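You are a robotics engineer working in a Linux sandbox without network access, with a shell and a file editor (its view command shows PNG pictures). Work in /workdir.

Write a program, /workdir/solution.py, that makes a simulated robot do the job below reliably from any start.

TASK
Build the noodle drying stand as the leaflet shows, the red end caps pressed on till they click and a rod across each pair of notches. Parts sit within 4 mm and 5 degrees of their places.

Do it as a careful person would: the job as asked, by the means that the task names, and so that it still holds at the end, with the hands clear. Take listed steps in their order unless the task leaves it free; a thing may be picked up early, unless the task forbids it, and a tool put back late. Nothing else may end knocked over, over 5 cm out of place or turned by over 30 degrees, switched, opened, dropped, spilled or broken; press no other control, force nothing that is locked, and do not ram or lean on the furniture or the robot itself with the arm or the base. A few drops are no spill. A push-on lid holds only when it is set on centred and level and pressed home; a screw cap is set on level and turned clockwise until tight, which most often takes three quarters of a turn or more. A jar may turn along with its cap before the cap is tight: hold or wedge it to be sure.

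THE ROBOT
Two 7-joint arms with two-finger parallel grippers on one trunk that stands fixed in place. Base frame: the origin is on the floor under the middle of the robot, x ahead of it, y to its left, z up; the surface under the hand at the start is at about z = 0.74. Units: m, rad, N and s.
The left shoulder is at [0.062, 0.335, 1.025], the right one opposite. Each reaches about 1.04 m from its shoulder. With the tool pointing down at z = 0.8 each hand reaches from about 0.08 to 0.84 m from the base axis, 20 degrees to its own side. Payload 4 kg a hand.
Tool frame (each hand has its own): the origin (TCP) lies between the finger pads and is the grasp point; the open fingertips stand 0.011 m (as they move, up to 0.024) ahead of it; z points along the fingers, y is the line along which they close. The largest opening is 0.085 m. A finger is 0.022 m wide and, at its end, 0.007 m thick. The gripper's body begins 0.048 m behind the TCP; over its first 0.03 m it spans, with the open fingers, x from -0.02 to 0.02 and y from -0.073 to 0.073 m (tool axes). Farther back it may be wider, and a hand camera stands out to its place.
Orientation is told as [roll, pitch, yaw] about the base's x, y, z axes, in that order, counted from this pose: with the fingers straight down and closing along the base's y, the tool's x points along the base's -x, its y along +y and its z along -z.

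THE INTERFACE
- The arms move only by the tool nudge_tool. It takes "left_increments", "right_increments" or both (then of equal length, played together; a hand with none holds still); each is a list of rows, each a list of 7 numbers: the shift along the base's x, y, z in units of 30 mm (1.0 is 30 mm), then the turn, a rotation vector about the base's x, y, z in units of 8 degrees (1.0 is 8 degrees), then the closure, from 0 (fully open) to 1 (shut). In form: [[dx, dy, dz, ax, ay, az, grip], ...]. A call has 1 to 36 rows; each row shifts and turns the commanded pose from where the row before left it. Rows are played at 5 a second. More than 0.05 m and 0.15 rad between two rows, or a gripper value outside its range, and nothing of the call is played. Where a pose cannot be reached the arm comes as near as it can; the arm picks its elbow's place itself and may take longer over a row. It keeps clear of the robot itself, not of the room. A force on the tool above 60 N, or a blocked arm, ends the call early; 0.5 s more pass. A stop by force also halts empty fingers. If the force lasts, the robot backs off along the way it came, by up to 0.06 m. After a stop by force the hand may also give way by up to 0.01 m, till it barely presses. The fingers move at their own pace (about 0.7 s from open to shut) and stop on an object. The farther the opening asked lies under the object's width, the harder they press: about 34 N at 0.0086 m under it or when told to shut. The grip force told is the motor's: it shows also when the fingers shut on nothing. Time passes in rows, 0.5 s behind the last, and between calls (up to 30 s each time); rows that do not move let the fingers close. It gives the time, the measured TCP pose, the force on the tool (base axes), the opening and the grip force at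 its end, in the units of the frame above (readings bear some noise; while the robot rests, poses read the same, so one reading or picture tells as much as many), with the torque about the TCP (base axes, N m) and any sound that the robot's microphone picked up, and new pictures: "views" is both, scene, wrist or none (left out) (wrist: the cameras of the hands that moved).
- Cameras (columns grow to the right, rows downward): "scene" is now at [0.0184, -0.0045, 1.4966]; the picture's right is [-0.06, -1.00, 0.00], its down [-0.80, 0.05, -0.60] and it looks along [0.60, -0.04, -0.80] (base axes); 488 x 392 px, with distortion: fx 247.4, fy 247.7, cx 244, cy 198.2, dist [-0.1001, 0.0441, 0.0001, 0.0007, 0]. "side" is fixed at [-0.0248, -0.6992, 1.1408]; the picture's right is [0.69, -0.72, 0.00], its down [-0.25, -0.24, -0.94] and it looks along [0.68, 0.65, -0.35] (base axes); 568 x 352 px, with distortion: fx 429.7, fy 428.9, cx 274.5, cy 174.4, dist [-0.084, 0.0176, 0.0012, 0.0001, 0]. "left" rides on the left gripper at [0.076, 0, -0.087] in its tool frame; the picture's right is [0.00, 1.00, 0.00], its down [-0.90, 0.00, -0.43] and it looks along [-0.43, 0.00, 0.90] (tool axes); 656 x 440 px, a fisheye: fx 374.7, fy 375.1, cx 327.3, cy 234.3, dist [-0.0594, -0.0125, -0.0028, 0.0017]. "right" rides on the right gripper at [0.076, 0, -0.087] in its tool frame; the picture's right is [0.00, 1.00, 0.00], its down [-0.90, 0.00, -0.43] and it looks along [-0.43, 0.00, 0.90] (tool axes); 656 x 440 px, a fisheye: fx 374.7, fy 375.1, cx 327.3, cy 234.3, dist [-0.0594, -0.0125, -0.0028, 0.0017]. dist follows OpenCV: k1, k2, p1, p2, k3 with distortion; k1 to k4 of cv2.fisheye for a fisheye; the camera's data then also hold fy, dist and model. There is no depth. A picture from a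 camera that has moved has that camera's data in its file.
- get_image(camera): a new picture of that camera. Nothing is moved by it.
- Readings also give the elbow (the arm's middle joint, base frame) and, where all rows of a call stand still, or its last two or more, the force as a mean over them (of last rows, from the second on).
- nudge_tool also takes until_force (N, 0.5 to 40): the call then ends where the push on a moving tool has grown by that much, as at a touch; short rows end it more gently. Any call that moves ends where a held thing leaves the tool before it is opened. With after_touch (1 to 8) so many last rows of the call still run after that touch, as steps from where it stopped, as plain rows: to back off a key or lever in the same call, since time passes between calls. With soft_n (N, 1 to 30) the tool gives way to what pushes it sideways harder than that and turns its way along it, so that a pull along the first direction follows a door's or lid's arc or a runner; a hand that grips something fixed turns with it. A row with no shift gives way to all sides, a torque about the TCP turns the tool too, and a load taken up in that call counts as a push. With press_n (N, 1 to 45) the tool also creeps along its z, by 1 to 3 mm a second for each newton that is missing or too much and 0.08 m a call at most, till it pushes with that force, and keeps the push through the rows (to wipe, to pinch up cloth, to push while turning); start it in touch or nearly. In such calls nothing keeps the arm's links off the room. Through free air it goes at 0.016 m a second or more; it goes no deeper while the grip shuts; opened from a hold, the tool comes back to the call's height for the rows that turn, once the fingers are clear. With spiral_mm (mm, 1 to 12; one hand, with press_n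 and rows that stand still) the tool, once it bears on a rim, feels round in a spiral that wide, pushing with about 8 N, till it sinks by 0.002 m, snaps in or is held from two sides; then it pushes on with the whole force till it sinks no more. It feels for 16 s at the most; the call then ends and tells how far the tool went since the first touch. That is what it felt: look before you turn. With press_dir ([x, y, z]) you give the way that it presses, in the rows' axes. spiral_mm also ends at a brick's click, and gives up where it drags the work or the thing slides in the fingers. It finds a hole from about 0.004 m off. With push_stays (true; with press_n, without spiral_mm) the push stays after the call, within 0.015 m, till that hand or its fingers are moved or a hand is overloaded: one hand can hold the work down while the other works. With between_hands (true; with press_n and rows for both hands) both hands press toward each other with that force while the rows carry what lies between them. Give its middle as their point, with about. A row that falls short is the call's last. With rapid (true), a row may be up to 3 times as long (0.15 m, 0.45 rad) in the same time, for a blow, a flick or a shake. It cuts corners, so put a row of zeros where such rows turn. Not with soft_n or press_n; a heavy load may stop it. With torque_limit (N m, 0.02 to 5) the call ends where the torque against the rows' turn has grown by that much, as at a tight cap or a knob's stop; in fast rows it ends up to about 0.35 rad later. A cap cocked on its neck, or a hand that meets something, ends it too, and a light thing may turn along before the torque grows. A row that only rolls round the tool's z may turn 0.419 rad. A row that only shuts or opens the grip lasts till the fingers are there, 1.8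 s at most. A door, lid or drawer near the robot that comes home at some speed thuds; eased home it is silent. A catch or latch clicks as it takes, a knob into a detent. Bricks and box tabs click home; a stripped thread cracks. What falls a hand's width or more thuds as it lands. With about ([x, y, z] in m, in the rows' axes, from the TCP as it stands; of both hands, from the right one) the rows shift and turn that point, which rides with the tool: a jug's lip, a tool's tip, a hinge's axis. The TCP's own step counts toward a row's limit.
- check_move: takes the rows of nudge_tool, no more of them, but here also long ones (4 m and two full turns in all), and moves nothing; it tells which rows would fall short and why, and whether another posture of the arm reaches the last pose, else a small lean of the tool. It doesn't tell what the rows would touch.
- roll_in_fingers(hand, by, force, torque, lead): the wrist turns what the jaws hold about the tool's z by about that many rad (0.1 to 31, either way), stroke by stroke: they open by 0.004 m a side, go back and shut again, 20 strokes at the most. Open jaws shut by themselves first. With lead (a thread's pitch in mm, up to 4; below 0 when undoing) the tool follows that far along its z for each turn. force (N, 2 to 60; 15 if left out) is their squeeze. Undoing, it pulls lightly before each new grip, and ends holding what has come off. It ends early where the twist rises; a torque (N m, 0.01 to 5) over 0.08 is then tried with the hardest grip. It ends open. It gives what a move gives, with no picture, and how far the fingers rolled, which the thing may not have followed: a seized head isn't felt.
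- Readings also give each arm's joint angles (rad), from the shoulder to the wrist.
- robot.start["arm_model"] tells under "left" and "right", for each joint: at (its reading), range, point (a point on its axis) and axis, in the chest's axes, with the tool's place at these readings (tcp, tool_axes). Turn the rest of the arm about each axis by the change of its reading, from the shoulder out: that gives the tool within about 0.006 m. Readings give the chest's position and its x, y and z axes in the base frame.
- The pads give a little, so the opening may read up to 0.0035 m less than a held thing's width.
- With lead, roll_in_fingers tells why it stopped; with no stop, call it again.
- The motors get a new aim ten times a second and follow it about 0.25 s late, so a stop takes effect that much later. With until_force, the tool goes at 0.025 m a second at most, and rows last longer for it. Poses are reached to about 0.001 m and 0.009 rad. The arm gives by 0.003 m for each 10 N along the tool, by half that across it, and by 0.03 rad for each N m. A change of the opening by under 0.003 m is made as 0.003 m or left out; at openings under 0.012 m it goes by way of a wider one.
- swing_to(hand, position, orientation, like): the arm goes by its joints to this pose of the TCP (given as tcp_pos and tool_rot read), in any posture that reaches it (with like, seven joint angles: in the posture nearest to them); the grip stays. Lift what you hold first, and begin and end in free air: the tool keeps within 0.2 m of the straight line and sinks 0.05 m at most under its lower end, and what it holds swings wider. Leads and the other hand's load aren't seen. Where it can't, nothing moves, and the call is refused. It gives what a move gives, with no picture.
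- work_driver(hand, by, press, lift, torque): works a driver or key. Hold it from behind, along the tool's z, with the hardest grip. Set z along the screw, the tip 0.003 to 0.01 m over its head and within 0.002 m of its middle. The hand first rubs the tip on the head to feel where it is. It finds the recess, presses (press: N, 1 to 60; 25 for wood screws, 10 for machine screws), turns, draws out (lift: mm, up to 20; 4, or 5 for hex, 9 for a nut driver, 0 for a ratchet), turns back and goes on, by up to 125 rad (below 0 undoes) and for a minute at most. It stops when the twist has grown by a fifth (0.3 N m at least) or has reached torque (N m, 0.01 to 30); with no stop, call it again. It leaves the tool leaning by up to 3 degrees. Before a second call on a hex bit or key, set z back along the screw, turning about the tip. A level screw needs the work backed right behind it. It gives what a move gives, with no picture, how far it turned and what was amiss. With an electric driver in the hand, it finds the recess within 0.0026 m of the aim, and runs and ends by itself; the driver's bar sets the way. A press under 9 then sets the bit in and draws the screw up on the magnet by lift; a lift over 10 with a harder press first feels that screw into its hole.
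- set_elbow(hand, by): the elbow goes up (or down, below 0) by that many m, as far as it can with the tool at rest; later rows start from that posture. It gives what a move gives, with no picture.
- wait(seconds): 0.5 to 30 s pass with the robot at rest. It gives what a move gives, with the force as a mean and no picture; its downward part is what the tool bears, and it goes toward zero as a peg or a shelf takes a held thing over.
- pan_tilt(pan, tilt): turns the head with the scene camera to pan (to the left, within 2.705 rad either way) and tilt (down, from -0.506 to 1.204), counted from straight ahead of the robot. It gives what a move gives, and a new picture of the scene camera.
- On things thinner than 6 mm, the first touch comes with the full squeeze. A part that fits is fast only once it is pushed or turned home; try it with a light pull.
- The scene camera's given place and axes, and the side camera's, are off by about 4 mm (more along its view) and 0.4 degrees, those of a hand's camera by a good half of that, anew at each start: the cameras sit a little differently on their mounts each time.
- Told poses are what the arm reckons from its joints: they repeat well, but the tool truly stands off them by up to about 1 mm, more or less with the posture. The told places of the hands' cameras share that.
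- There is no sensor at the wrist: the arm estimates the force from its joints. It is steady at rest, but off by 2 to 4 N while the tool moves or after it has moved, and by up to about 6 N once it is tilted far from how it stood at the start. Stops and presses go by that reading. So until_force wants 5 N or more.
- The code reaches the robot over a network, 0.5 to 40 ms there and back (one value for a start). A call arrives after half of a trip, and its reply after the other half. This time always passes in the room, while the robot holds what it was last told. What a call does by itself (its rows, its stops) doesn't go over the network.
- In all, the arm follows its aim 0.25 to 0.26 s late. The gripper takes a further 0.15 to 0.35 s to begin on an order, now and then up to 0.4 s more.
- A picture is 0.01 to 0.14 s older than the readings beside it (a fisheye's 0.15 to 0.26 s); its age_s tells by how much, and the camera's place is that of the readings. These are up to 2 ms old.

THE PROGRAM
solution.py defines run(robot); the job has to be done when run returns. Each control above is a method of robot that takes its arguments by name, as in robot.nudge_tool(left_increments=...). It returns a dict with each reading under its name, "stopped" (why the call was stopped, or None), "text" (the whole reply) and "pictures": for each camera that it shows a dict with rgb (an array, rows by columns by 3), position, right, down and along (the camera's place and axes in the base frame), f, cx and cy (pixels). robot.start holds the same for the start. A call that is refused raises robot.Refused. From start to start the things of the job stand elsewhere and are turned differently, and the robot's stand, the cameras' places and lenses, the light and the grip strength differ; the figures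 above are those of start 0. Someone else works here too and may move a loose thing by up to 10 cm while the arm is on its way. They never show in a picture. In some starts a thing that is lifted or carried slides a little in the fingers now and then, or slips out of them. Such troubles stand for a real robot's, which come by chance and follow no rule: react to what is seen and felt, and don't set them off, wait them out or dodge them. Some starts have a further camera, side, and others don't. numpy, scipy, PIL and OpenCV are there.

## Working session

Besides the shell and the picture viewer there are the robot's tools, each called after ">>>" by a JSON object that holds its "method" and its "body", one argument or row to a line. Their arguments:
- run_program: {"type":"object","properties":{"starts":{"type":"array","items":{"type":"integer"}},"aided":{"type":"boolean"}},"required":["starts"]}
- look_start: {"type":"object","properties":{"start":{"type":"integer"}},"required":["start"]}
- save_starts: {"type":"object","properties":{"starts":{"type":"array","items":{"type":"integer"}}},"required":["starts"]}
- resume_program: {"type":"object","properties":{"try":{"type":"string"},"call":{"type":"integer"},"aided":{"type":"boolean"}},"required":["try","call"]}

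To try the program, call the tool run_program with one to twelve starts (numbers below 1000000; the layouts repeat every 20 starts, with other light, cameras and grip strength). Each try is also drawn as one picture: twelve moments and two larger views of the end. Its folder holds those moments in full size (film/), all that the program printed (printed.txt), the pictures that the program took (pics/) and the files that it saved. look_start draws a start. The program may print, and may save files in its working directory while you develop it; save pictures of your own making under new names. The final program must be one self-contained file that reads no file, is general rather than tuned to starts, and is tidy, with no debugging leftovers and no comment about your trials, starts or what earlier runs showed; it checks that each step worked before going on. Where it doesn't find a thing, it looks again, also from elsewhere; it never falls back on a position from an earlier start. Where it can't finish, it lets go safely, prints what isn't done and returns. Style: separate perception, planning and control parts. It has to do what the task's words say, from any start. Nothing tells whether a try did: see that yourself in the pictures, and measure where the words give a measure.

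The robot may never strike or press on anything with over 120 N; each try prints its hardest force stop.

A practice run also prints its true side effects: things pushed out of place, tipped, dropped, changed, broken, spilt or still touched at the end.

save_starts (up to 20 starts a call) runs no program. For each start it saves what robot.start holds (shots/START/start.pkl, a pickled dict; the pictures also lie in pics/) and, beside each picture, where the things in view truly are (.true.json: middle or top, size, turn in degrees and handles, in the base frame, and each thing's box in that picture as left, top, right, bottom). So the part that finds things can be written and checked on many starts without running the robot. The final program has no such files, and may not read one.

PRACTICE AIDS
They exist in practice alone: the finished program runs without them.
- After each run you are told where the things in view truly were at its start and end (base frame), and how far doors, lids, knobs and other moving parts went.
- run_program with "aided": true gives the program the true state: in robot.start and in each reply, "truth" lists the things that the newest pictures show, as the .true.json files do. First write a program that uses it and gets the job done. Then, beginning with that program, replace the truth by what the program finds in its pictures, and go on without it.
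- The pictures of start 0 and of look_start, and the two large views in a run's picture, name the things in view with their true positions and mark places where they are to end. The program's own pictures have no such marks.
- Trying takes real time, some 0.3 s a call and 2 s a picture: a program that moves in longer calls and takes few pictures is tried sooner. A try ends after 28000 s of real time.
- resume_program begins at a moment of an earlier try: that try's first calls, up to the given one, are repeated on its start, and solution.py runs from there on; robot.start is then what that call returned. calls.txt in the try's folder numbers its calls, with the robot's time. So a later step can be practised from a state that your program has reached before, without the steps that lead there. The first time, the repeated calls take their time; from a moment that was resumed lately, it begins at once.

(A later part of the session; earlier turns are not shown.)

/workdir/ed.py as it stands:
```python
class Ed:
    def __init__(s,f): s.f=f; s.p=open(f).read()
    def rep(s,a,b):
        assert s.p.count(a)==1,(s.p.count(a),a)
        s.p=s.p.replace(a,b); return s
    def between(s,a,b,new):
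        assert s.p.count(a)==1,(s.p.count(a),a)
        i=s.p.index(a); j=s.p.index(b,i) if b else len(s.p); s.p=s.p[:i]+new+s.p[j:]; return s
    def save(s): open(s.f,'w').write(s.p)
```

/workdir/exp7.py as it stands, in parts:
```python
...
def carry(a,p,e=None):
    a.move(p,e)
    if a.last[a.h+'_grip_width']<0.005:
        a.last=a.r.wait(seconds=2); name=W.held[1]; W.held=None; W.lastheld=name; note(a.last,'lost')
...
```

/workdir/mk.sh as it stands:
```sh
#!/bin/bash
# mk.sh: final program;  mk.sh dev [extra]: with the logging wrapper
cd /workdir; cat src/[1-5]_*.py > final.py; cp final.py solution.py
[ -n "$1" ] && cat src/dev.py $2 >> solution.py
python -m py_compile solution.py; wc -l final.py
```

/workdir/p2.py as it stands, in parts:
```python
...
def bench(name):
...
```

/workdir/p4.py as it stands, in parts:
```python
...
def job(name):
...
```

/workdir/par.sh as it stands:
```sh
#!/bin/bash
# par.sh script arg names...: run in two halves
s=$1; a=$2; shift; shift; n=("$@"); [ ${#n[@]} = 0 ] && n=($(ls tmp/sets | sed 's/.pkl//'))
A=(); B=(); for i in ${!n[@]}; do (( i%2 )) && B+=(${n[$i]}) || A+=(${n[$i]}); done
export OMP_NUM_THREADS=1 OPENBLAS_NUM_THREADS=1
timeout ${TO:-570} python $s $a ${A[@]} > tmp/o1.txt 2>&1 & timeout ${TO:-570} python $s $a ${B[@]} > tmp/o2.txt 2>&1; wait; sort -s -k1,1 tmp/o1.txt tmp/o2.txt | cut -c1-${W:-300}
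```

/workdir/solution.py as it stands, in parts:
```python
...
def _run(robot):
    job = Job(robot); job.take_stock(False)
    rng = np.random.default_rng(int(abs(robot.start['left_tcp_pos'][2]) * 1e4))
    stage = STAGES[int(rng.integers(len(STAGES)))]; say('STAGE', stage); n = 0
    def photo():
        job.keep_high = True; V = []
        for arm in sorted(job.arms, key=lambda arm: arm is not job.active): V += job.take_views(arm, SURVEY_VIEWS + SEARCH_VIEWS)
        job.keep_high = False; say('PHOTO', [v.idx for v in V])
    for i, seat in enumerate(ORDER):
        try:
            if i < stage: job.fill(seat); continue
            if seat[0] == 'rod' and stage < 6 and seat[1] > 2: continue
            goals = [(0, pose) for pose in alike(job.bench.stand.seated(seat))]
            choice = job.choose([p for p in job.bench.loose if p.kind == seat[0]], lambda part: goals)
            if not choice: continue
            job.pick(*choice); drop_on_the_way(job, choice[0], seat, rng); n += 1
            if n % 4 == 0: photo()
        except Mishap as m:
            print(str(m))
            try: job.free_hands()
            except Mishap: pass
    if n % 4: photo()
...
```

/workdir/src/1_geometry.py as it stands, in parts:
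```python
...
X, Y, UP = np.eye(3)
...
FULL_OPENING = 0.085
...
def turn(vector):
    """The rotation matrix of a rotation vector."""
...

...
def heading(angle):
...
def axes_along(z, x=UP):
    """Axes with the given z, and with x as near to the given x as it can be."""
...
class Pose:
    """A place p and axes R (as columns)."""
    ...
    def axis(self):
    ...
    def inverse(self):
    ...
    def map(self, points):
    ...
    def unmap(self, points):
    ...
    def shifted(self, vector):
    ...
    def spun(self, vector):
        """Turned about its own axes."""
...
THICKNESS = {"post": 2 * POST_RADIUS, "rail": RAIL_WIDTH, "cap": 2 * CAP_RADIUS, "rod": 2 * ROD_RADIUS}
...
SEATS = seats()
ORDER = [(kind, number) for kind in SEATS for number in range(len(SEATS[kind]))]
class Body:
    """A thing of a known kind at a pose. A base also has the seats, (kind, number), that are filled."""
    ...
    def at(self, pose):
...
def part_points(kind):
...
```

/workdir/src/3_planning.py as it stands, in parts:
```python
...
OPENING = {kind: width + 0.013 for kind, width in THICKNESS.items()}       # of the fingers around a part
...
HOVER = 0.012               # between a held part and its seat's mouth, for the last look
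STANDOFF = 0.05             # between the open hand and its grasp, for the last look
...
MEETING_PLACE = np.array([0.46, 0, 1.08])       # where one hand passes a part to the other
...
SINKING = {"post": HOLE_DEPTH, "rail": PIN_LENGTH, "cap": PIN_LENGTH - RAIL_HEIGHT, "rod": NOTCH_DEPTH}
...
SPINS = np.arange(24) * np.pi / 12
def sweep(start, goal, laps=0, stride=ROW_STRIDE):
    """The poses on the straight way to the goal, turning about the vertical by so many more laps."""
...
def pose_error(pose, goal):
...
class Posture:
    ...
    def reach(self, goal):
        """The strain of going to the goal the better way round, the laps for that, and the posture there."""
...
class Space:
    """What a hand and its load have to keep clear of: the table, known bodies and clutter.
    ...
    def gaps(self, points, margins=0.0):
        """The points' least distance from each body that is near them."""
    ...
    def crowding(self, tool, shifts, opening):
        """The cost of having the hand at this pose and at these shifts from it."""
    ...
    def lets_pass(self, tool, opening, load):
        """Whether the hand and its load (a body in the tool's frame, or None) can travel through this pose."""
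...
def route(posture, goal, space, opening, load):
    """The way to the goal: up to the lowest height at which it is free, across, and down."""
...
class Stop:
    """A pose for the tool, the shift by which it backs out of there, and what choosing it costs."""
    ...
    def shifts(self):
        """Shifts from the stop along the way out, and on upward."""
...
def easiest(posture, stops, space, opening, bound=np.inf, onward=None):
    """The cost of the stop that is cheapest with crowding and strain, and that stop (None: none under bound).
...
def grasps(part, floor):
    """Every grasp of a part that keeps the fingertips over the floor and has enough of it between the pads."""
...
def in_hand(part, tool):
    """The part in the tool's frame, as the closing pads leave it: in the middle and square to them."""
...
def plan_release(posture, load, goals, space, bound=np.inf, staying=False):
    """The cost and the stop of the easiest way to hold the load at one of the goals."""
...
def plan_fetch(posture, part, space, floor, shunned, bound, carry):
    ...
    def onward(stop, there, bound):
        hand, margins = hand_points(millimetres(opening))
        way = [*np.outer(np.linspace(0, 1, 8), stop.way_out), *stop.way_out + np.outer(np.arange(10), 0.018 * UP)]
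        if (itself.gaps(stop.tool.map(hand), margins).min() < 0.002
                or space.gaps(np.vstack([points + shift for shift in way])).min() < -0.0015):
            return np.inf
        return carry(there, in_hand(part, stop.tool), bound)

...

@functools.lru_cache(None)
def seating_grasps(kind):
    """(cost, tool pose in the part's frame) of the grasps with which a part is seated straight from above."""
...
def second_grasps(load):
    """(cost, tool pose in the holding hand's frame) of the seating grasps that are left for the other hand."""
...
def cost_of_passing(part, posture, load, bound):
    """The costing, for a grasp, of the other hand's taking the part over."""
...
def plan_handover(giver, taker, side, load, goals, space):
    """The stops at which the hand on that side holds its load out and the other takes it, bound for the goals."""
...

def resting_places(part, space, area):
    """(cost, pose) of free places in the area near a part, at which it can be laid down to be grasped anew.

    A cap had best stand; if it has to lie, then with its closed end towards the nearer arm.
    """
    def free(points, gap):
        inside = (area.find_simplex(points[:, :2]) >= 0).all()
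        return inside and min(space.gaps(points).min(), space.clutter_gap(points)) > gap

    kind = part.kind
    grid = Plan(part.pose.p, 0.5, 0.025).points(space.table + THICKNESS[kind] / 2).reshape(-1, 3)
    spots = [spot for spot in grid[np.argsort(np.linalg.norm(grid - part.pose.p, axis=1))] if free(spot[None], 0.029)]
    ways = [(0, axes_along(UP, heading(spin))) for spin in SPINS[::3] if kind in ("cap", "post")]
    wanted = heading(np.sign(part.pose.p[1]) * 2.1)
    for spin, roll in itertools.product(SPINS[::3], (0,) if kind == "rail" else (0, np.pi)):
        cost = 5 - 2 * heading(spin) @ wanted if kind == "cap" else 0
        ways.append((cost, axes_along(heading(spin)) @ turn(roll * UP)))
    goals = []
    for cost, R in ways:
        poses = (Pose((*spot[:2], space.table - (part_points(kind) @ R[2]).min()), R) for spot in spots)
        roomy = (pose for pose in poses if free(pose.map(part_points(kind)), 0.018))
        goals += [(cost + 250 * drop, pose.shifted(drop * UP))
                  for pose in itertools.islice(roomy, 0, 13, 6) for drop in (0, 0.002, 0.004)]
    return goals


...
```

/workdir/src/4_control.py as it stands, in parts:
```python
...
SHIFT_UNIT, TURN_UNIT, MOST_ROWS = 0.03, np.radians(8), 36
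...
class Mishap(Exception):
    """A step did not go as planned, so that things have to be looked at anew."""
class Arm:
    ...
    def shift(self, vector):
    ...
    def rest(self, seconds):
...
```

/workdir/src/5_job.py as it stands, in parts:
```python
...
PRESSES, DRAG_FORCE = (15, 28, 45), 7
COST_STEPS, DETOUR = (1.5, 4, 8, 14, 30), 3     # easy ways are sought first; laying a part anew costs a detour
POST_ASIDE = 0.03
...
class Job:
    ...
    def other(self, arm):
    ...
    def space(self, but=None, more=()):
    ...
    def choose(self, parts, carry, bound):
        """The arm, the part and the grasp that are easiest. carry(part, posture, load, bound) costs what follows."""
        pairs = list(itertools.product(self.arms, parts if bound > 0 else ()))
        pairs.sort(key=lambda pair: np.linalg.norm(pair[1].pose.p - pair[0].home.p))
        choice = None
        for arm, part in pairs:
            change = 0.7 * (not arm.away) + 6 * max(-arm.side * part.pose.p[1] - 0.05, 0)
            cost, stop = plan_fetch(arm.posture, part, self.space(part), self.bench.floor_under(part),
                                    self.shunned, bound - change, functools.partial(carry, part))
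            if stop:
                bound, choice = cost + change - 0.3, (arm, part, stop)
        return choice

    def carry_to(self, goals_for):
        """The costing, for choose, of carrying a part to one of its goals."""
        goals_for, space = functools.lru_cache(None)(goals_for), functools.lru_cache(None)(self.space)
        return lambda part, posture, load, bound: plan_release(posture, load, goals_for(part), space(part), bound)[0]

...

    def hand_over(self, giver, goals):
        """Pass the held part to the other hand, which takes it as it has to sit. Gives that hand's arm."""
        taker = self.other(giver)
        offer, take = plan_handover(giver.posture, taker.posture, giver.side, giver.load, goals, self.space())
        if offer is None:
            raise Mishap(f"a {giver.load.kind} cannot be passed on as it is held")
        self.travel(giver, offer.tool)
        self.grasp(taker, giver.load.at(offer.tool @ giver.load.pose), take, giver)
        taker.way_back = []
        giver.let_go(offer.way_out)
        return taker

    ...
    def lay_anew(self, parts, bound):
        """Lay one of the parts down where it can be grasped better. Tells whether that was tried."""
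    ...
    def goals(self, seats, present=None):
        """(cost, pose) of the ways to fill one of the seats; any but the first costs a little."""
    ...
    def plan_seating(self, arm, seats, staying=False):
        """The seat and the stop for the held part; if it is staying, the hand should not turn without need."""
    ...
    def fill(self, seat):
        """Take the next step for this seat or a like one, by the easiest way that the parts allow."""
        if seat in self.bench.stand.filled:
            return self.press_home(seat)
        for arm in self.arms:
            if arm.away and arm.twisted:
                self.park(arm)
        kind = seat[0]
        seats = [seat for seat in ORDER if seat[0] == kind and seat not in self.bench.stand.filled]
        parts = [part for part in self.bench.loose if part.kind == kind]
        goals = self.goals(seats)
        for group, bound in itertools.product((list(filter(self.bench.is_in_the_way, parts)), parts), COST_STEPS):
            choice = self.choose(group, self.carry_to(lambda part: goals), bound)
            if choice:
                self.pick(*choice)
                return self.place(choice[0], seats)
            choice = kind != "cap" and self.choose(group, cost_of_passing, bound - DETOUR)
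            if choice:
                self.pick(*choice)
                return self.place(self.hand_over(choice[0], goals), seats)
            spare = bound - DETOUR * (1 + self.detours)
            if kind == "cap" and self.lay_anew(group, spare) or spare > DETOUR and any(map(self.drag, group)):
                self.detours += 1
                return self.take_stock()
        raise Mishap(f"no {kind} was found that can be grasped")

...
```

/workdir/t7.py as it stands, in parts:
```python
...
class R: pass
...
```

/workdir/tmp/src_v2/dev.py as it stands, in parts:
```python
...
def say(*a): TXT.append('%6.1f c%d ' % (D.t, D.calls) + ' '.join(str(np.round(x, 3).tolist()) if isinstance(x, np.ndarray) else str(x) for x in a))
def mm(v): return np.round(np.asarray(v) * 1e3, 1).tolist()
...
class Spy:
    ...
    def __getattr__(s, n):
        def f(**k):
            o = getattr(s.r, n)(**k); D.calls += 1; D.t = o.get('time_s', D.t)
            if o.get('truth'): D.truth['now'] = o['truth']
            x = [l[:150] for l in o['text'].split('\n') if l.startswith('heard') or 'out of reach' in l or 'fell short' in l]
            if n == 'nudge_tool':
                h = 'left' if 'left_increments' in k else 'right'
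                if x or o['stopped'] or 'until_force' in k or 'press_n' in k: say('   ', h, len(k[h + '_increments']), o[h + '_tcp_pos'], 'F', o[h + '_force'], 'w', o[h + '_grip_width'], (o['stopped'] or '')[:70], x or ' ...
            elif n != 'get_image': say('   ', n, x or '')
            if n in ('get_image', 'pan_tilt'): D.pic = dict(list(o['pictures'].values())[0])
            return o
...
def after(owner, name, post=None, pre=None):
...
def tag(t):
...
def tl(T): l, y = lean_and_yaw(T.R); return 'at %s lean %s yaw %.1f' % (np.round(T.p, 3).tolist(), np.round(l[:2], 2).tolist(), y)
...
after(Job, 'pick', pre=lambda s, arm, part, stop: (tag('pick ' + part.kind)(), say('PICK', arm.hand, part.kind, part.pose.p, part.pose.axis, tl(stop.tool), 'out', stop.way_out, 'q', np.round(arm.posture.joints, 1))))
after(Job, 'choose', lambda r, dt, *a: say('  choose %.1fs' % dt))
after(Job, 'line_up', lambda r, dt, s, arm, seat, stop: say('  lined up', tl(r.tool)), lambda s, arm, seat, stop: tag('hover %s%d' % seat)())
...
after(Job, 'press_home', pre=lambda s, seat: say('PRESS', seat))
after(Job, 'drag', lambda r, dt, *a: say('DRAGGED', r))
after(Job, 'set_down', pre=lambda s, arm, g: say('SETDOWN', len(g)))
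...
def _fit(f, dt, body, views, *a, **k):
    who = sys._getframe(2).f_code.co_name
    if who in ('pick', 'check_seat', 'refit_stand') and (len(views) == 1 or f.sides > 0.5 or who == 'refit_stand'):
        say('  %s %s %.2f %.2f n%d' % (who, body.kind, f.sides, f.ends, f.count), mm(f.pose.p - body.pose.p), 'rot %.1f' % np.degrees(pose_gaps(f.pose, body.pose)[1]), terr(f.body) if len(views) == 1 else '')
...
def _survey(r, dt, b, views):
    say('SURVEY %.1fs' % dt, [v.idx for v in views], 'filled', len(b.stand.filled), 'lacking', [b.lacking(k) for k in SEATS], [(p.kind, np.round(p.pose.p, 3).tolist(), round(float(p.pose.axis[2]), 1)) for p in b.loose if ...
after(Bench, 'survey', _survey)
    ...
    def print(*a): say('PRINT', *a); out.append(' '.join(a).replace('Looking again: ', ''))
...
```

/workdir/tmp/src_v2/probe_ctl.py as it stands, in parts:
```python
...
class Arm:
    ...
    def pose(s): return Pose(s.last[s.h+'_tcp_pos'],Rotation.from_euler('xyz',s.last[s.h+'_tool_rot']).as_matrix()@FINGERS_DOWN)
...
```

```bash
cd /workdir; cat > p6.py <<'E'
import sys; args=sys.argv[1:]; sys.argv=['','lib']; exec(open('p4.py').read())
J,_=job('d317b'); B=J.bench; p=B.loose[11]; sp=J.space(p); print(sp.gaps(p.pose.map(part_points('post'))+0.008*UP), [(q.kind,np.round(B.stand.pose.unmap(q.pose.p),3)) for q in B.loose if q.kind in('rod',)][-1:])
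J,_=job('n6_14'); B=J.bench
import collections
for kind in ('post','rail','rod'):
  seats=[s for s in ORDER if s[0]==kind and s not in B.stand.filled][:1]; goals=J.goals(seats)
  for roll in ((0,np.pi/2,np.pi) if kind=='rail' else (0,)):
    part=Body(kind,Pose((0.45,0,0.74+THICKNESS[kind]/2),axes_along(Y)@turn(roll*UP))); res=collections.Counter(); t=time.time(); bad=[]
    S=list(grasps(part,0.74)); S=[S[i] for i in np.random.default_rng(0).permutation(len(S))[:40]]
    for s in S:
        load=in_hand(part,s.tool)
        if cost_of_passing(part,None,load,0)==np.inf: res['none']+=1; continue
        for g in J.arms:
            o,a=plan_handover(g.posture,J.other(g).posture,g.side,load,goals,J.space()); res[bool(o)]+=1
            if not o: bad.append((g.hand,np.round(load.pose.p,3).tolist(),np.round(load.pose.axis,1).tolist(),len(second_grasps(load))))
    print(kind,roll,dict(res),'%.0fs'%(time.time()-t),bad[:5],flush=True)
  B.stand=Body('base',B.stand.pose,[s for s in ORDER if list(SEATS).index(s[0])<=list(SEATS).index(kind)+(kind=='rail')])
E
python p6.py 2>&1 | grep -v Gimbal
```

```text
Still running in the background as job /tmp/bash_jobs.1000/7fabf13b645f (pid 6735).
```

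```bash
cd /workdir; cat /tmp/bash_jobs.1000/7fabf13b645f/stdout; pkill -f p6.py; sleep 1; cat /tmp/bash_jobs.1000/7fabf13b645f/stdout | cut -c1-600
```

```text
(no output)
```

```bash
cd /workdir; sed -i 's/\[:40\]\]/[:int(args[0])]]/' p6.py; timeout 400 python -W ignore p6.py 5 2>&1 | cut -c1-500
```

```text
[        inf  0.00390458  0.03475264 -0.00528383] [('rod', array([0.017, 0.002, 0.028]))]
post 0 {True: 4, False: 4, 'none': 1} 102s [('right', [-0.015, 0.0, 0.015], [0.9, 0.0, 0.5], 24), ('right', [-0.002, 0.0, 0.035], [-0.5, 0.0, 0.9], 24), ('right', [0.03, 0.0, 0.091], [0.5, 0.0, 0.9], 24), ('right', [-0.012, 0.0, 0.008], [0.5, 0.0, 0.9], 24)]
rail 0 {'none': 4, True: 2} 0s []
rail 1.5707963267948966 {True: 8, 'none': 1} 1s []
rail 3.141592653589793 {True: 8, 'none': 1} 2s []
rod 0 {True: 10} 7s []
```

```bash
cd /workdir; python - <<'E'
from ed import Ed
e=Ed('src/3_planning.py')
e.rep("for shift in way])).min() < -0.0015","for shift in way])).min() < -0.0025")
e.between('''@functools.lru_cache(None)
def seating_grasps''','''def resting_places''','''class Handover:
    """Ways to pass a part of a kind to a hand (taker: its posture) that is to bring it to one of the goals."""

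    def __init__(self, kind, taker, goals, space):
        self.taker, self.space, self.opening = taker, space, OPENING[kind]
        self.grasps = []            # (cost, the taker's pose in the part's frame)
        part = Body(kind, SEATS[kind][0])
        for stop in grasps(part, -np.inf):
            if stop.cost < 1.5 and abs(stop.tool.R[:, 1] @ part.pose.R[:, 1]) > 0.999:
                cost = stop.cost + plan_release(taker, in_hand(part, stop.tool), goals, space, 4)[0]
                spins = () if cost == np.inf else (0,) if kind == "rail" else SPINS[::3]
                self.grasps += [(cost, part.pose.spun(spin * UP).inverse() @ stop.tool) for spin in spins]
        self.grasps.sort(key=lambda grasp: grasp[0])

    def options(self, load):
        """(cost, pose in the giver's frame) of the first few grasps that the giver's hold leaves room for."""
        held = Space([Body("hand", Pose()), load])
        tools = ((cost, load.pose @ grasp) for cost, grasp in self.grasps)
        costed = ((cost + held.crowding(tool, np.outer((-0.03, -0.06), tool.axis), self.opening), tool)
                  for cost, tool in tools if tool.axis[2] < 0.6)
        return list(itertools.islice((option for option in costed if option[0] < np.inf), 12))

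    def cost(self, load):
        return min((cost for cost, _ in self.options(load)), default=np.inf)

    def plan(self, giver, side, load):
        """The stop at which the giver, on that side, holds its load out, and the stop at which it is taken."""
        answers = {}
        for (cost, grasp), forward, dip, roll in itertools.product(
                self.options(load), (0, 0.4, 0.8), (0, 0.4, 0.8), SPINS[::2]):
            ahead = np.cos(dip) * heading(side * (forward - np.pi / 2)) - np.sin(dip) * UP
            axes = axes_along(ahead) @ turn(roll * UP)
            tool = Pose(MEETING_PLACE - axes @ load.pose.p, axes)
            take = tool @ grasp
            if (take.axis * (1, side, -1) > (-0.4, -0.1, -0.1)).all():
                answer = Stop(take, cost, -2 * STANDOFF * take.axis)
                answers[Stop(tool, answer.cost, -1.5 * STANDOFF * ahead)] = answer

        def onward(offer, *_):
            answer, held = answers[offer], Space([Body("hand", offer.tool), load.at(offer.tool @ load.pose)])
            if not self.space.lets_pass(offer.tool, self.opening, load):
                return np.inf
            return (self.taker.reach(answer.tool)[0] + self.space.crowding(answer.tool, answer.shifts(), self.opening)
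                    + held.crowding(answer.entry, np.outer((0.03, 0.07, 0.12), UP), self.opening))

        offer = easiest(giver, answers, self.space, self.opening, np.inf, onward)[1]
        return offer, answers.get(offer)


''')
e.between('''    A cap had best stand; if''','''    def free(''','''    A cap had best stand. A lying cap or post is grasped best with its top towards the nearer arm.
    """
''')
e.between('''    ways = [(0, axes_along(UP, heading(spin)))''','''    goals = []''','''    standing, lying = {"cap": (0, 5), "post": (6, 2)}.get(kind, (np.inf, 0))
    ways = [(standing, axes_along(UP, heading(spin))) for spin in SPINS[::3] if standing < np.inf]
    for spin, roll in itertools.product(SPINS[::3], (0,) if kind == "rail" else (0, np.pi)):
        facing = heading(spin) @ heading(np.sign(part.pose.p[1]) * 2.1)
        ways.append((lying - min(lying, 2) * facing, axes_along(heading(spin)) @ turn(roll * UP)))
''')
e.save()
e=Ed('src/5_job.py')
e.rep('''"""The arm, the part and the grasp that are easiest. carry(part, posture, load, bound) costs what follows."""''','''"""The easiest arm, part and grasp. carry(arm, part, posture, load, bound) tells the cost of what follows."""''')
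e.rep("functools.partial(carry, part))","functools.partial(carry, arm, part))")
e.rep("return lambda part, posture, load, bound: plan_release","return lambda _, part, posture, load, bound: plan_release")
e.rep("def hand_over(self, giver, goals):","def hand_over(self, giver, handover):")
e.rep("plan_handover(giver.posture, taker.posture, giver.side, giver.load, goals, self.space())","handover.plan(giver.posture, giver.side, giver.load)")
e.rep('''        goals = self.goals(seats)
        for group''','''        goals = self.goals(seats)

        @functools.lru_cache(None)
        def handover(giver):
            return Handover(kind, self.other(giver).posture, goals, self.space())

        def pass_on(giver, _part, _posture, load, _bound):
            return np.inf if kind == "cap" else handover(giver).cost(load)

        for group''')
e.rep('''            choice = kind != "cap" and self.choose(group, cost_of_passing, bound - DETOUR)
''','''            choice = self.choose(group, pass_on, bound - PASSING)
''')
e.rep("self.hand_over(choice[0], goals)","self.hand_over(choice[0], handover(choice[0]))")
e.rep('''            if kind == "cap" and self.lay_anew(group, spare) or spare > DETOUR and any(map(self.drag, group)):''','''            if (self.lay_anew(group, spare - 2 * DETOUR * (kind != "cap"))
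                    or spare > DETOUR and any(map(self.drag, group))):''')
e.rep('''COST_STEPS, DETOUR = (1.5, 4, 8, 14, 30), 3     # easy ways are sought first; laying a part anew costs a detour''','''COST_STEPS = (1.5, 4, 8, 14, 30)       # easy ways are sought first
PASSING, DETOUR = 1.5, 3                # the costs of handing a part over, and of laying it anew''')
e.save()
E
W=330 ./par.sh "-W ignore p4.py" x d300b:0 d304a:13 d304a:15 n6_14:12 d309b:15 d311c:3 d302b:12 d306c:14 d309b:13 d309b:14 n100_2:0 d317b:0 2>&1
```

```text
d300b 0 rail [-0.211, 0.064, -0.004] up0.0 13s pick r z-0.000 lean0.0 c0.1+0.0 | pass [0.0, 0.7, -0.7] s0.0 -> [0.0, -0.7, -0.7] s0.1 z0.072 | PLACE1 lean0.0 +0.0 s0.0
d302b 12 post [0.02, -0.177, 0.013] up0.2 2s pick r z0.052 lean0.3 c0.9+0.0 | PLACE2 lean1.1 +0.0 s0.0
d304a 15 post [0.021, 0.201, 0.02] up-0.1 7s pick l z-0.002 lean0.8 c3.0+0.1 | PLACE0 lean0.8 +0.0 s0.0
d304a 13 post [-0.066, -0.125, 0.023] up0.0 2s pick r z0.050 lean0.8 c1.8+0.0 | PLACE0 lean0.8 +0.0 s0.0
d306c 14 post [0.088, -0.145, -0.007] up0.0 5s pick r z-0.050 lean0.5 c2.2+0.7 | pass [-0.0, 0.9, -0.4] s0.0 -> [0.0, -0.8, -0.6] s0.0 z0.053 | PLACE0 lean0.0 +0.0 s0.0
d309b 15 post [-0.057, 0.106, 0.022] up0.0 22s pick l z0.048 lean0.5 c1.0+0.1 | PLACE0 lean1.1 +0.0 s0.0
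d309b 13 post [0.04, 0.208, 0.005] up-0.2 19s pick l z0.042 lean0.3 c0.8+0.5 | PLACE0 lean1.5 +0.0 s0.3
d309b 14 post [-0.184, -0.298, 0.005] up-0.2 18s pick l z0.047 lean0.8 c1.7+0.0 | PLACE0 lean1.0 +0.0 s0.0
d311c 3 rod [-0.023, 0.116, 0.021] up0.0 3s pick l z0.092 lean0.3 c2.5+1.2 | PLACE0 lean0.6 +1.4 s0.0
d317b 0 rail [-0.17, -0.043, -0.004] up-0.0 8s pick r z0.009 lean0.5 c0.9+0.1 | pass [-0.0, 0.7, -0.7] s0.0 -> [0.0, -0.7, -0.7] s0.0 z-0.036 | PLACE0 lean0.0 +0.0 s0.0
n100_2 0 rail [-0.155, 0.041, -0.005] up-1.0 4s pick r z0.000 lean0.0 c0.1+0.0 | pass [-0.0, 1.0, -0.0] s0.0 -> [-0.0, -1.0, -0.2] s0.0 z0.040 | PLACE1 lean0.2 +0.0 s0.0
n6_14 12 post [0.093, -0.049, -0.007] up0.0 9s drag [-0.0, -0.11] | pick r z-0.078 lean0.0 c1.7+0.2 | pass [0.0, 0.7, -0.7] s0.0 -> [0.0, -0.5, -0.9] s0.0 z0.053 | PLACE2 lean0.3 +0.0 s0.0
```

```bash
cd /workdir; ls runs/016_start201 runs/016_start201/* | head -30 | tr '\n' ' '; python - <<'E'
from ed import Ed
e=Ed('src/dev.py')
e.rep("who in ('pick',","who in ('grasp',")
e.rep("after(Job, 'drag',","after(Job, 'hand_over', lambda r, dt, s, g, h: say('PASSED', g.hand, tl(g.tool), '->', tl(r.tool)), lambda s, g, h: (tag('pass')(), say('PASS', g.hand, mm(g.load.pose.p), g.load.pose.axis)))\nafter(Job, 'drag',")
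e.rep("after(Job, 'choose', lambda r, dt, *a: say('  choose %.1fs' % dt))","after(Job, 'choose', lambda r, dt, s, parts, carry, bound: r and say('  choose %.1fs' % dt, bound))")
e.rep("say('SURVEY %.1fs' % dt, [v.idx for v in views],","say('SURVEY %.1fs' % dt, r, [v.idx for v in views],")
e.save()
E
cat > src/x_drop.py <<'E'

# ---- practice only: drop parts on the way ----
def drop_on_the_way(job, arm, seats, rng):
    seat, stop = job.plan_seating(arm, seats); kind = arm.load.kind
    way = route(arm.posture, stop.tool.shifted((SINKING[kind] + HOVER) * UP), job.space(), arm.opening, arm.load)
    k = int(rng.uniform(0, 1) * len(way)); wide = THICKNESS[kind] + 0.008
    if kind == 'rail':
        axis = (arm.tool @ arm.load.pose).axis; axis = axis * np.sign(axis[1])
        lean = Pose(arm.tool.p + 0.03 * UP, turn(-rng.uniform(0.7, 1.1) * axis) @ arm.tool.R)
        way = sweep(arm.tool, lean); way = way + way[-1:] * 3 + sweep(lean, lean.shifted(-0.06 * lean.axis + 0.02 * UP)); k = len(way) - 2; wide = 0.06
    poses = [arm.tool] + way + way[-1:] * 3
    rows = [[*map(float, pose_error(a, b) / np.repeat((SHIFT_UNIT, TURN_UNIT), 3)), 1.0 if i < k - 3 else 1 - wide / FULL_OPENING] for i, (a, b) in enumerate(zip(poses, poses[1:]))][:k + 3]
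    arm.load = None; arm.opening = wide
    for i in range(0, len(rows), 36): arm.reading = arm.robot.nudge_tool(**{arm.hand + '_increments': rows[i:i + 36]})
    say('DROP', kind, k, len(way), arm.tool.p); arm.rest(1.5); arm.shift(0.06 * UP)
_place = Job.place
def place(job, arm, seats):
    if not hasattr(job, 'rng'):
        job.rng = np.random.default_rng(int(abs(job.robot.start['left_tcp_pos'][2]) * 1e4))
        job.todo = {k: int(job.rng.integers(len(SEATS[k]))) + 1 for k in DROP}
    if job.todo.get(arm.load.kind) == len(seats):
        del job.todo[arm.load.kind]; drop_on_the_way(job, arm, seats, job.rng); raise Mishap('DROP ' + seats[0][0])
    return _place(job, arm, seats)
Job.place = place
DROP = ['post', 'rail', 'cap', 'rod']
E
./mk.sh dev src/x_drop.py
```

```text
runs/016_start201/calls.txt runs/016_start201/film.png runs/016_start201/printed.txt runs/016_start201/solution.py  runs/016_start201: calls.txt film film.png pics printed.txt solution.py  runs/016_start201/film: 00_0s.png 01_33s.png 02_68s.png 03_141s.png 04_204s.png 05_339s.png 06_444s.png 07_646s.png 08_948s.png 09_1169s.png 10_1384s.png 11_1632s.png  runs/016_start201/pics: 000_left.json 000_left.png 2234 final.py
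```

>>> {"method": "run_program", "body": {
  "starts": [401,404,409,412],
  "aided": true
}}

```text
start 401: the program ran to its end; ended at 2135 s after 932 calls; force stops 0; side effects: dryer knob3 on the floor; picture: runs/018_start401/film.png
truly, at the start (base frame, m): wooden base middle [0.582, -0.039, 0.755], turned -94.0 degrees; post middle [0.658, -0.337, 0.831], turned -90.0 degrees; post middle [0.603, -0.337, 0.831], turned -90.0 degrees; post middle [0.548, -0.337, 0.831], turned -90.0 degrees; post middle [0.493, -0.337, 0.831], turned -90.0 degrees; notched rail middle [0.457, -0.049, 0.75], turned -89.0 degrees; notched rail middle [0.39, -0.083, 0.75], turned -90.0 degrees; noodle rod middle [0.526, 0.132, 0.758], turned -90.0 degrees; noodle rod middle [0.533, 0.17, 0.758], turned -90.0 degrees; noodle rod middle [0.533, 0.206, 0.758], turned -90.0 degrees; noodle rod middle [0.533, 0.24, 0.758], turned -90.0 degrees; noodle rod middle [0.515, 0.277, 0.758], turned -89.0 degrees; noodle rod middle [0.593, 0.34, 0.746], turned -93.0 degrees; red end cap middle [0.744, -0.334, 0.751], turned -53.0 degrees; red end cap middle [0.616, -0.221, 0.751], turned -91.0 degrees; red end cap middle [0.55, -0.22, 0.751], turned -88.0 degrees
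truly, at the end (base frame, m): wooden base middle [0.582, -0.039, 0.755], turned -94.0 degrees; post middle [0.633, -0.166, 0.836], turned -94.0 degrees; post middle [0.513, -0.156, 0.836], turned -67.0 degrees; post middle [0.532, 0.087, 0.836], turned -94.0 degrees; post middle [0.651, 0.077, 0.836], turned 122.0 degrees; notched rail middle [0.642, -0.044, 0.905], turned -94.0 degrees; notched rail middle [0.523, -0.034, 0.905], turned -95.0 degrees; noodle rod middle [0.526, 0.132, 0.758], turned -90.0 degrees; noodle rod middle [0.533, 0.17, 0.758], turned -90.0 degrees; noodle rod middle [0.533, 0.206, 0.758], turned -90.0 degrees; noodle rod middle [0.533, 0.24, 0.758], turned -90.0 degrees; noodle rod middle [0.515, 0.277, 0.758], turned -89.0 degrees; noodle rod middle [0.593, 0.34, 0.746], turned -93.0 degrees; red end cap middle [0.532, 0.087, 0.926], turned 4.0 degrees; red end cap middle [0.633, -0.166, 0.926], turned -96.0 degrees; red end cap middle [0.651, 0.077, 0.926], turned -92.0 degrees
a post slipped out of the fingers. | DROP post. | DROP rail. | DROP cap. | no cap was found that can be grasped. | no cap was found that can be grasped. | no cap was found that can be grasped. | no cap was found that can be grasped. | no cap was found that can be grasped. | no cap was found that can be grasped. | no cap was found that can be grasped. | no cap was found that can be grasped. | no cap was found that can be grasped. | Giving up: too many things went wrong. | Not done: cap 4, rod 1, rod 2, rod 3, rod 4, rod 5, rod 6. cpu 449 pics 352

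start 404: the program ran to its end; ended at 1059 s after 575 calls; force stops 0; side effects: none; picture: runs/018_start404/film.png
truly, at the start (base frame, m): wooden base middle [0.537, -0.036, 0.755], turned -93.0 degrees; post middle [0.608, -0.337, 0.831], turned -90.0 degrees; post middle [0.553, -0.337, 0.831], turned -90.0 degrees; post middle [0.498, -0.337, 0.831], turned -90.0 degrees; post middle [0.443, -0.337, 0.831], turned -90.0 degrees; notched rail middle [0.409, -0.051, 0.75], turned -93.0 degrees; notched rail middle [0.332, -0.008, 0.75], turned -90.0 degrees; noodle rod middle [0.483, 0.134, 0.758], turned -90.0 degrees; noodle rod middle [0.471, 0.169, 0.758], turned -91.0 degrees; noodle rod middle [0.483, 0.206, 0.758], turned -90.0 degrees; noodle rod middle [0.483, 0.24, 0.758], turned -90.0 degrees; noodle rod middle [0.483, 0.278, 0.758], turned -90.0 degrees; noodle rod middle [0.506, 0.352, 0.746], turned -101.0 degrees; red end cap middle [0.613, -0.263, 0.751], turned 108.0 degrees; red end cap middle [0.568, -0.268, 0.751], turned -69.0 degrees; red end cap middle [0.478, -0.266, 0.751], turned 166.0 degrees
truly, at the end (base frame, m): wooden base middle [0.537, -0.036, 0.755], turned -93.0 degrees; post middle [0.602, 0.082, 0.836], turned -138.0 degrees; post middle [0.59, -0.161, 0.836], turned -93.0 degrees; post middle [0.483, 0.088, 0.836], turned 130.0 degrees; post middle [0.471, -0.155, 0.836], turned -94.0 degrees; notched rail middle [0.596, -0.039, 0.905], turned -93.0 degrees; notched rail middle [0.477, -0.033, 0.905], turned -93.0 degrees; noodle rod middle [0.541, 0.053, 0.913], turned 87.0 degrees; noodle rod middle [0.537, 0.018, 0.913], turned -93.0 degrees; noodle rod middle [0.538, -0.018, 0.913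], turned -93.0 degrees; noodle rod middle [0.536, -0.054, 0.913], turned -93.0 degrees; noodle rod middle [0.534, -0.091, 0.913], turned -93.0 degrees; noodle rod middle [0.532, -0.126, 0.913], turned -93.0 degrees; red end cap middle [0.59, -0.161, 0.926], turned 27.0 degrees; red end cap middle [0.471, -0.155, 0.926], turned -72.0 degrees; red end cap middle [0.602, 0.082, 0.928], turned 133.0 degrees
DROP post. | a post does not go into its seat. | DROP rail. | DROP cap. | DROP rod. | The stand is built. cpu 145 pics 154

start 409: the program ran to its end; ended at 1641 s after 764 calls; force stops 0; side effects: none; picture: runs/018_start409/film.png
truly, at the start (base frame, m): wooden base middle [0.533, -0.047, 0.755], turned -90.0 degrees; post middle [0.608, -0.337, 0.831], turned -90.0 degrees; post middle [0.553, -0.337, 0.831], turned -90.0 degrees; post middle [0.498, -0.337, 0.831], turned -90.0 degrees; post middle [0.443, -0.337, 0.831], turned -90.0 degrees; notched rail middle [0.417, -0.065, 0.75], turned -93.0 degrees; notched rail middle [0.345, -0.138, 0.75], turned -90.0 degrees; noodle rod middle [0.482, 0.132, 0.758], turned -90.0 degrees; noodle rod middle [0.47, 0.17, 0.758], turned -91.0 degrees; noodle rod middle [0.483, 0.206, 0.758], turned -90.0 degrees; noodle rod middle [0.544, 0.241, 0.758], turned -87.0 degrees; noodle rod middle [0.483, 0.278, 0.758], turned -90.0 degrees; noodle rod middle [0.483, 0.312, 0.758], turned -90.0 degrees; red end cap middle [0.568, -0.266, 0.751], turned -119.0 degrees; red end cap middle [0.396, -0.273, 0.751], turned 114.0 degrees; red end cap middle [0.458, -0.283, 0.751], turned -103.0 degrees
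truly, at the end (base frame, m): wooden base middle [0.533, -0.047, 0.755], turned -90.0 degrees; post middle [0.473, -0.169, 0.836], turned -154.0 degrees; post middle [0.473, 0.075, 0.836], turned -90.0 degrees; post middle [0.593, 0.075, 0.836], turned -90.0 degrees; post middle [0.593, -0.169, 0.836], turned -90.0 degrees; notched rail middle [0.473, -0.047, 0.905], turned -90.0 degrees; notched rail middle [0.593, -0.047, 0.905], turned -90.0 degrees; noodle rod middle [0.532, 0.007, 0.913], turned -90.0 degrees; noodle rod middle [0.534, -0.029, 0.913], turned -90.0 degrees; noodle rod middle [0.533, -0.066, 0.913], turned -90.0 degrees; noodle rod middle [0.532, -0.102, 0.913], turned -90.0 degrees; noodle rod middle [0.532, 0.043, 0.913], turned 90.0 degrees; noodle rod middle [0.533, -0.138, 0.913], turned -90.0 degrees; red end cap middle [0.473, 0.075, 0.926], turned -119.0 degrees; red end cap middle [0.593, -0.169, 0.926], turned 103.0 degrees; red end cap middle [0.593, 0.075, 0.928], turned -103.0 degrees
DROP post. | no post was found that can be grasped. | no post was found that can be grasped. | no post was found that can be grasped. | a post does not go into its seat. | DROP rail. | DROP cap. | DROP rod. | the fingers met something on their way to a rod. | The stand is built. cpu 469 pics 237

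start 412: the program ran to its end; ended at 1273 s after 500 calls; force stops 0; side effects: dryer post0 on the floor; picture: runs/018_start412/film.png
truly, at the start (base frame, m): wooden base middle [0.483, -0.122, 0.755], turned -95.0 degrees; post middle [0.558, -0.387, 0.831], turned -90.0 degrees; post middle [0.503, -0.387, 0.831], turned -90.0 degrees; post middle [0.448, -0.387, 0.831], turned -90.0 degrees; post middle [0.393, -0.387, 0.831], turned -90.0 degrees; notched rail middle [0.33, -0.089, 0.75], turned -92.0 degrees; notched rail middle [0.285, -0.054, 0.75], turned 90.0 degrees; noodle rod middle [0.429, 0.082, 0.758], turned -90.0 degrees; noodle rod middle [0.433, 0.12, 0.758], turned -90.0 degrees; noodle rod middle [0.433, 0.156, 0.758], turned -90.0 degrees; noodle rod middle [0.433, 0.19, 0.758], turned -90.0 degrees; noodle rod middle [0.433, 0.228, 0.758], turned -90.0 degrees; noodle rod middle [0.484, 0.315, 0.746], turned -100.0 degrees; red end cap middle [0.636, -0.364, 0.751], turned -41.0 degrees; red end cap middle [0.545, -0.315, 0.751], turned -102.0 degrees; red end cap middle [0.462, -0.305, 0.751], turned -105.0 degrees
truly, at the end (base frame, m): wooden base middle [0.483, -0.122, 0.755], turned -95.0 degrees; post middle [0.327, -1.034, 0.008], turned 158.0 degrees; post middle [0.553, -0.006, 0.836], turned -95.0 degrees; post middle [0.433, 0.004, 0.836], turned -95.0 degrees; post middle [0.533, -0.249, 0.836], turned -97.0 degrees; notched rail middle [0.33, -0.089, 0.75], turned -92.0 degrees; notched rail middle [0.285, -0.054, 0.75], turned 90.0 degrees; noodle rod middle [0.429, 0.082, 0.758], turned -90.0 degrees; noodle rod middle [0.433, 0.12, 0.758], turned -90.0 degrees; noodle rod middle [0.433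, 0.156, 0.758], turned -90.0 degrees; noodle rod middle [0.433, 0.19, 0.758], turned -90.0 degrees; noodle rod middle [0.433, 0.228, 0.758], turned -90.0 degrees; noodle rod middle [0.484, 0.315, 0.746], turned -100.0 degrees; red end cap middle [0.636, -0.364, 0.751], turned -41.0 degrees; red end cap middle [0.545, -0.315, 0.751], turned -102.0 degrees; red end cap middle [0.462, -0.305, 0.751], turned -105.0 degrees
DROP post. | no post was found that can be grasped. | no post was found that can be grasped. | no post was found that can be grasped. | no post was found that can be grasped. | a post is not where it was. | the fingers did not close on a post. | no post was found that can be grasped. | a post is not where it was. | no post was found that can be grasped. | Giving up: too many things went wrong. | Not done: post 4, rail 1, rail 2, cap 1, cap 2, cap 3, cap 4, rod 1, rod 2, rod 3, rod 4, rod 5, rod 6. cpu 447 pics 203
```

```bash
cd /workdir; awk '/DROP cap/{f=1} f' runs/018_start404/full.txt | grep -v "look \|check_seat\|refit" | head -42 | cut -c1-230
```

```text
 628.8 c331 DROP cap 8 17 [0.542, -0.068, 0.99]
 630.8 c332     wait 
 632.7 c333 PRINT Looking again: DROP cap.
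 669.8 c356 SURVEY 4.7s True [96, 97, 98, 99, 100, 101, 102, 103, 104, 105] filled 7 lacking [0, 0, 0, 0] [('cap', [0.612, -0.266, 0.751], 1.0), ('cap', [0.569, -0.269, 0.751], 1.0), ('cap', [0.339, -0.31, 0.751], 1.0)]
 669.8 c356   choose 8.6s 4
 669.8 c356 PICK right cap [0.339, -0.31, 0.751] [0.0, -0.0, 1.0] at [0.343, -0.31, 0.767] lean [0.0, 0.25] yaw -3.1 out [-0.0, -0.0, 0.05] q [-0.1, 0.4, 0.5, 1.2, -0.2, 1.6, 2.2]
 691.9 c360   grasp cap 0.95 0.93 n40 [0.2, -0.3, 0.1] rot 0.1 terr [-229.1, -42.1, -0.1] tilt 0
 695.4 c362     right 10 [0.3432, -0.3101, 0.7673] F [-2.5, 1.5, 2.9] w 0.0347  
 698.0 c364     right 3 [0.3428, -0.3094, 0.7763] F [-0.4, 0.2, -1.0] w 0.022  
 704.6 c367   load 0.95 0.93 n40 [0.1, 0.5, -0.0] rot 0.0 terr [-118.4, 6.7, 22.5] tilt 0 0.0s
 704.6 c367   lined up at [0.483, 0.083, 0.942] lean [0.25, -0.01] yaw 1.5
 708.0 c369     right 8 [0.4833, 0.0838, 0.9442] F [-0.8, 1.3, 2.5] w 0.022 stopped in row 8 (right hand): the force on the tool changed by as muc 
 708.0 c369   lower True off [0.5, 0.4, 2.3]
 710.6 c372 PRESS ('cap', 1)
 716.6 c376     right 3 [0.483, 0.0885, 0.9628] F [-1.9, 0.7, 0.7] w 0.0 stopped in row 3 (right hand): the force on the tool changed by as muc 
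 718.8 c377     right 8 [0.4841, 0.0885, 0.9622] F [-1.4, 1.5, 15.0] w 0.0  
 720.9 c378     right 8 [0.4844, 0.0893, 0.9609] F [-1.2, 1.7, 27.6] w 0.0  ['heard: snap']
 722.7 c380   choose 1.5s 4
 722.7 c380 PICK right cap [0.612, -0.266, 0.751] [0.0, 0.0, 1.0] at [0.612, -0.266, 0.772] lean [-0.0, 0.0] yaw 2.6 out [0.0, 0.0, 0.05] q [1.2, 0.9, 1.0, 1.0, -0.7, 1.6, -1.9]
 730.1 c383   grasp cap 0.95 0.93 n40 [-1.5, -0.0, 0.3] rot 0.1 terr [-1.0, -1.0, 0.2] tilt 0
 733.8 c385     right 11 [0.6107, -0.2662, 0.7712] F [-3.0, 2.1, 1.3] w 0.0347  
 736.4 c387     right 3 [0.6113, -0.2662, 0.7801] F [-2.0, 0.0, 0.0] w 0.022  
 741.6 c390   load 0.86 0.80 n40 [0.5, 0.6, 0.0] rot -0.1 terr [0.1, -0.4, 0.7] tilt 0 0.0s
 741.6 c390   lined up at [0.59, -0.16, 0.947] lean [-0.01, -0.0] yaw 1.5
 745.1 c392     right 8 [0.5909, -0.1602, 0.9479] F [-2.3, -0.3, 1.8] w 0.022 stopped in row 8 (right hand): the force on the tool changed by as muc 
 745.1 c392   lower True off [0.4, -0.1, 1.3]
 747.5 c395 PRESS ('cap', 2)
 753.2 c399     right 3 [0.5906, -0.1608, 0.9626] F [-2.1, 0.7, 6.2] w 0.0  
 755.4 c400     right 8 [0.5922, -0.16, 0.962] F [-1.0, 3.9, 14.8] w 0.0  
 757.5 c401     right 8 [0.5933, -0.1604, 0.9611] F [-1.8, 1.4, 27.1] w 0.0  ['heard: snap']
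 759.3 c403   choose 0.3s 1.5
 759.3 c403 PICK right cap [0.569, -0.269, 0.751] [-0.0, 0.0, 1.0] at [0.569, -0.269, 0.768] lean [-0.0, -0.0] yaw 1.6 out [-0.0, 0.0, 0.05] q [0.8, 0.8, 1.0, 1.2, -0.6, 1.5, -1.5]
 763.4 c406   grasp cap 0.95 0.93 n40 [-1.4, 1.1, 0.3] rot 0.1 terr [-0.0, -0.3, 0.1] tilt 0
 767.1 c408     right 11 [0.5678, -0.2682, 0.7674] F [-0.9, -0.7, 1.2] w 0.0347  
 769.7 c410     right 3 [0.5678, -0.2684, 0.7755] F [-2.7, 0.4, -0.6] w 0.0217  
 773.9 c413   load 0.90 0.85 n40 [0.0, 0.6, 0.1] rot -0.1 terr [-0.0, -0.5, -0.1] tilt 1 0.0s
 773.9 c413   lined up at [0.471, -0.155, 0.942] lean [-0.01, -0.0] yaw 1.5
 777.0 c415     right 8 [0.4714, -0.1541, 0.9438] F [-3.1, 0.7, 6.9] w 0.0217  
 777.0 c415   lower True off [0.1, 0.5, 1.5]
 781.0 c419 PRESS ('cap', 3)
 786.7 c423     right 3 [0.4718, -0.1544, 0.9625] F [-0.8, 0.1, -0.7] w 0.0 stopped in row 3 (right hand): the force on the tool changed by as muc 
 788.8 c424     right 8 [0.4732, -0.1541, 0.9611] F [-1.3, -0.1, 16.1] w 0.0  ['heard: snap']
```

```bash
cd /workdir; for s in 404 409; do grep -n "snap\|PRESS\|hover cap" runs/018_start$s/full.txt | cut -c1-200; echo; done
```

```text
249: 595.6 c316   look 93 hover cap0 right
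255: 600.7 c319     right 2 [0.6022, 0.0781, 0.9446] F [-0.3, 0.2, -0.8] w 0.0347  ['heard: snap']
294: 704.6 c367   look 107 hover cap1 right
303: 710.6 c372 PRESS ('cap', 1)
306: 720.9 c378     right 8 [0.4844, 0.0893, 0.9609] F [-1.2, 1.7, 27.6] w 0.0  ['heard: snap']
313: 741.6 c390   look 110 hover cap2 right
322: 747.5 c395 PRESS ('cap', 2)
325: 757.5 c401     right 8 [0.5933, -0.1604, 0.9611] F [-1.8, 1.4, 27.1] w 0.0  ['heard: snap']
332: 773.9 c413   look 113 hover cap3 right
341: 781.0 c419 PRESS ('cap', 3)
343: 788.8 c424     right 8 [0.4732, -0.1541, 0.9611] F [-1.3, -0.1, 16.1] w 0.0  ['heard: snap']

373:1079.7 c468   look 165 hover cap0 right
382:1085.7 c473 PRESS ('cap', 0)
383:1091.0 c477     right 3 [0.594, 0.0756, 0.9644] F [-0.3, 0.7, 4.0] w 0.0  ['heard: snap']
390:1110.3 c489   look 168 hover cap1 right
399:1117.2 c495 PRESS ('cap', 1)
401:1124.7 c500     right 8 [0.4749, 0.0765, 0.9628] F [0.4, -0.5, 15.0] w 0.0  ['heard: snap']
437:1205.3 c547   look 182 hover cap2 right
446:1211.2 c552 PRESS ('cap', 2)
449:1221.2 c558     right 8 [0.5979, -0.1658, 0.9624] F [-0.6, 0.6, 28.2] w 0.0  ['heard: snap']
456:1242.9 c570   look 185 hover cap3 right
465:1250.1 c576 PRESS ('cap', 3)
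467:1257.8 c581     right 8 [0.4755, -0.1675, 0.9621] F [-0.1, 0.3, 16.2] w 0.0  ['heard: snap']
```

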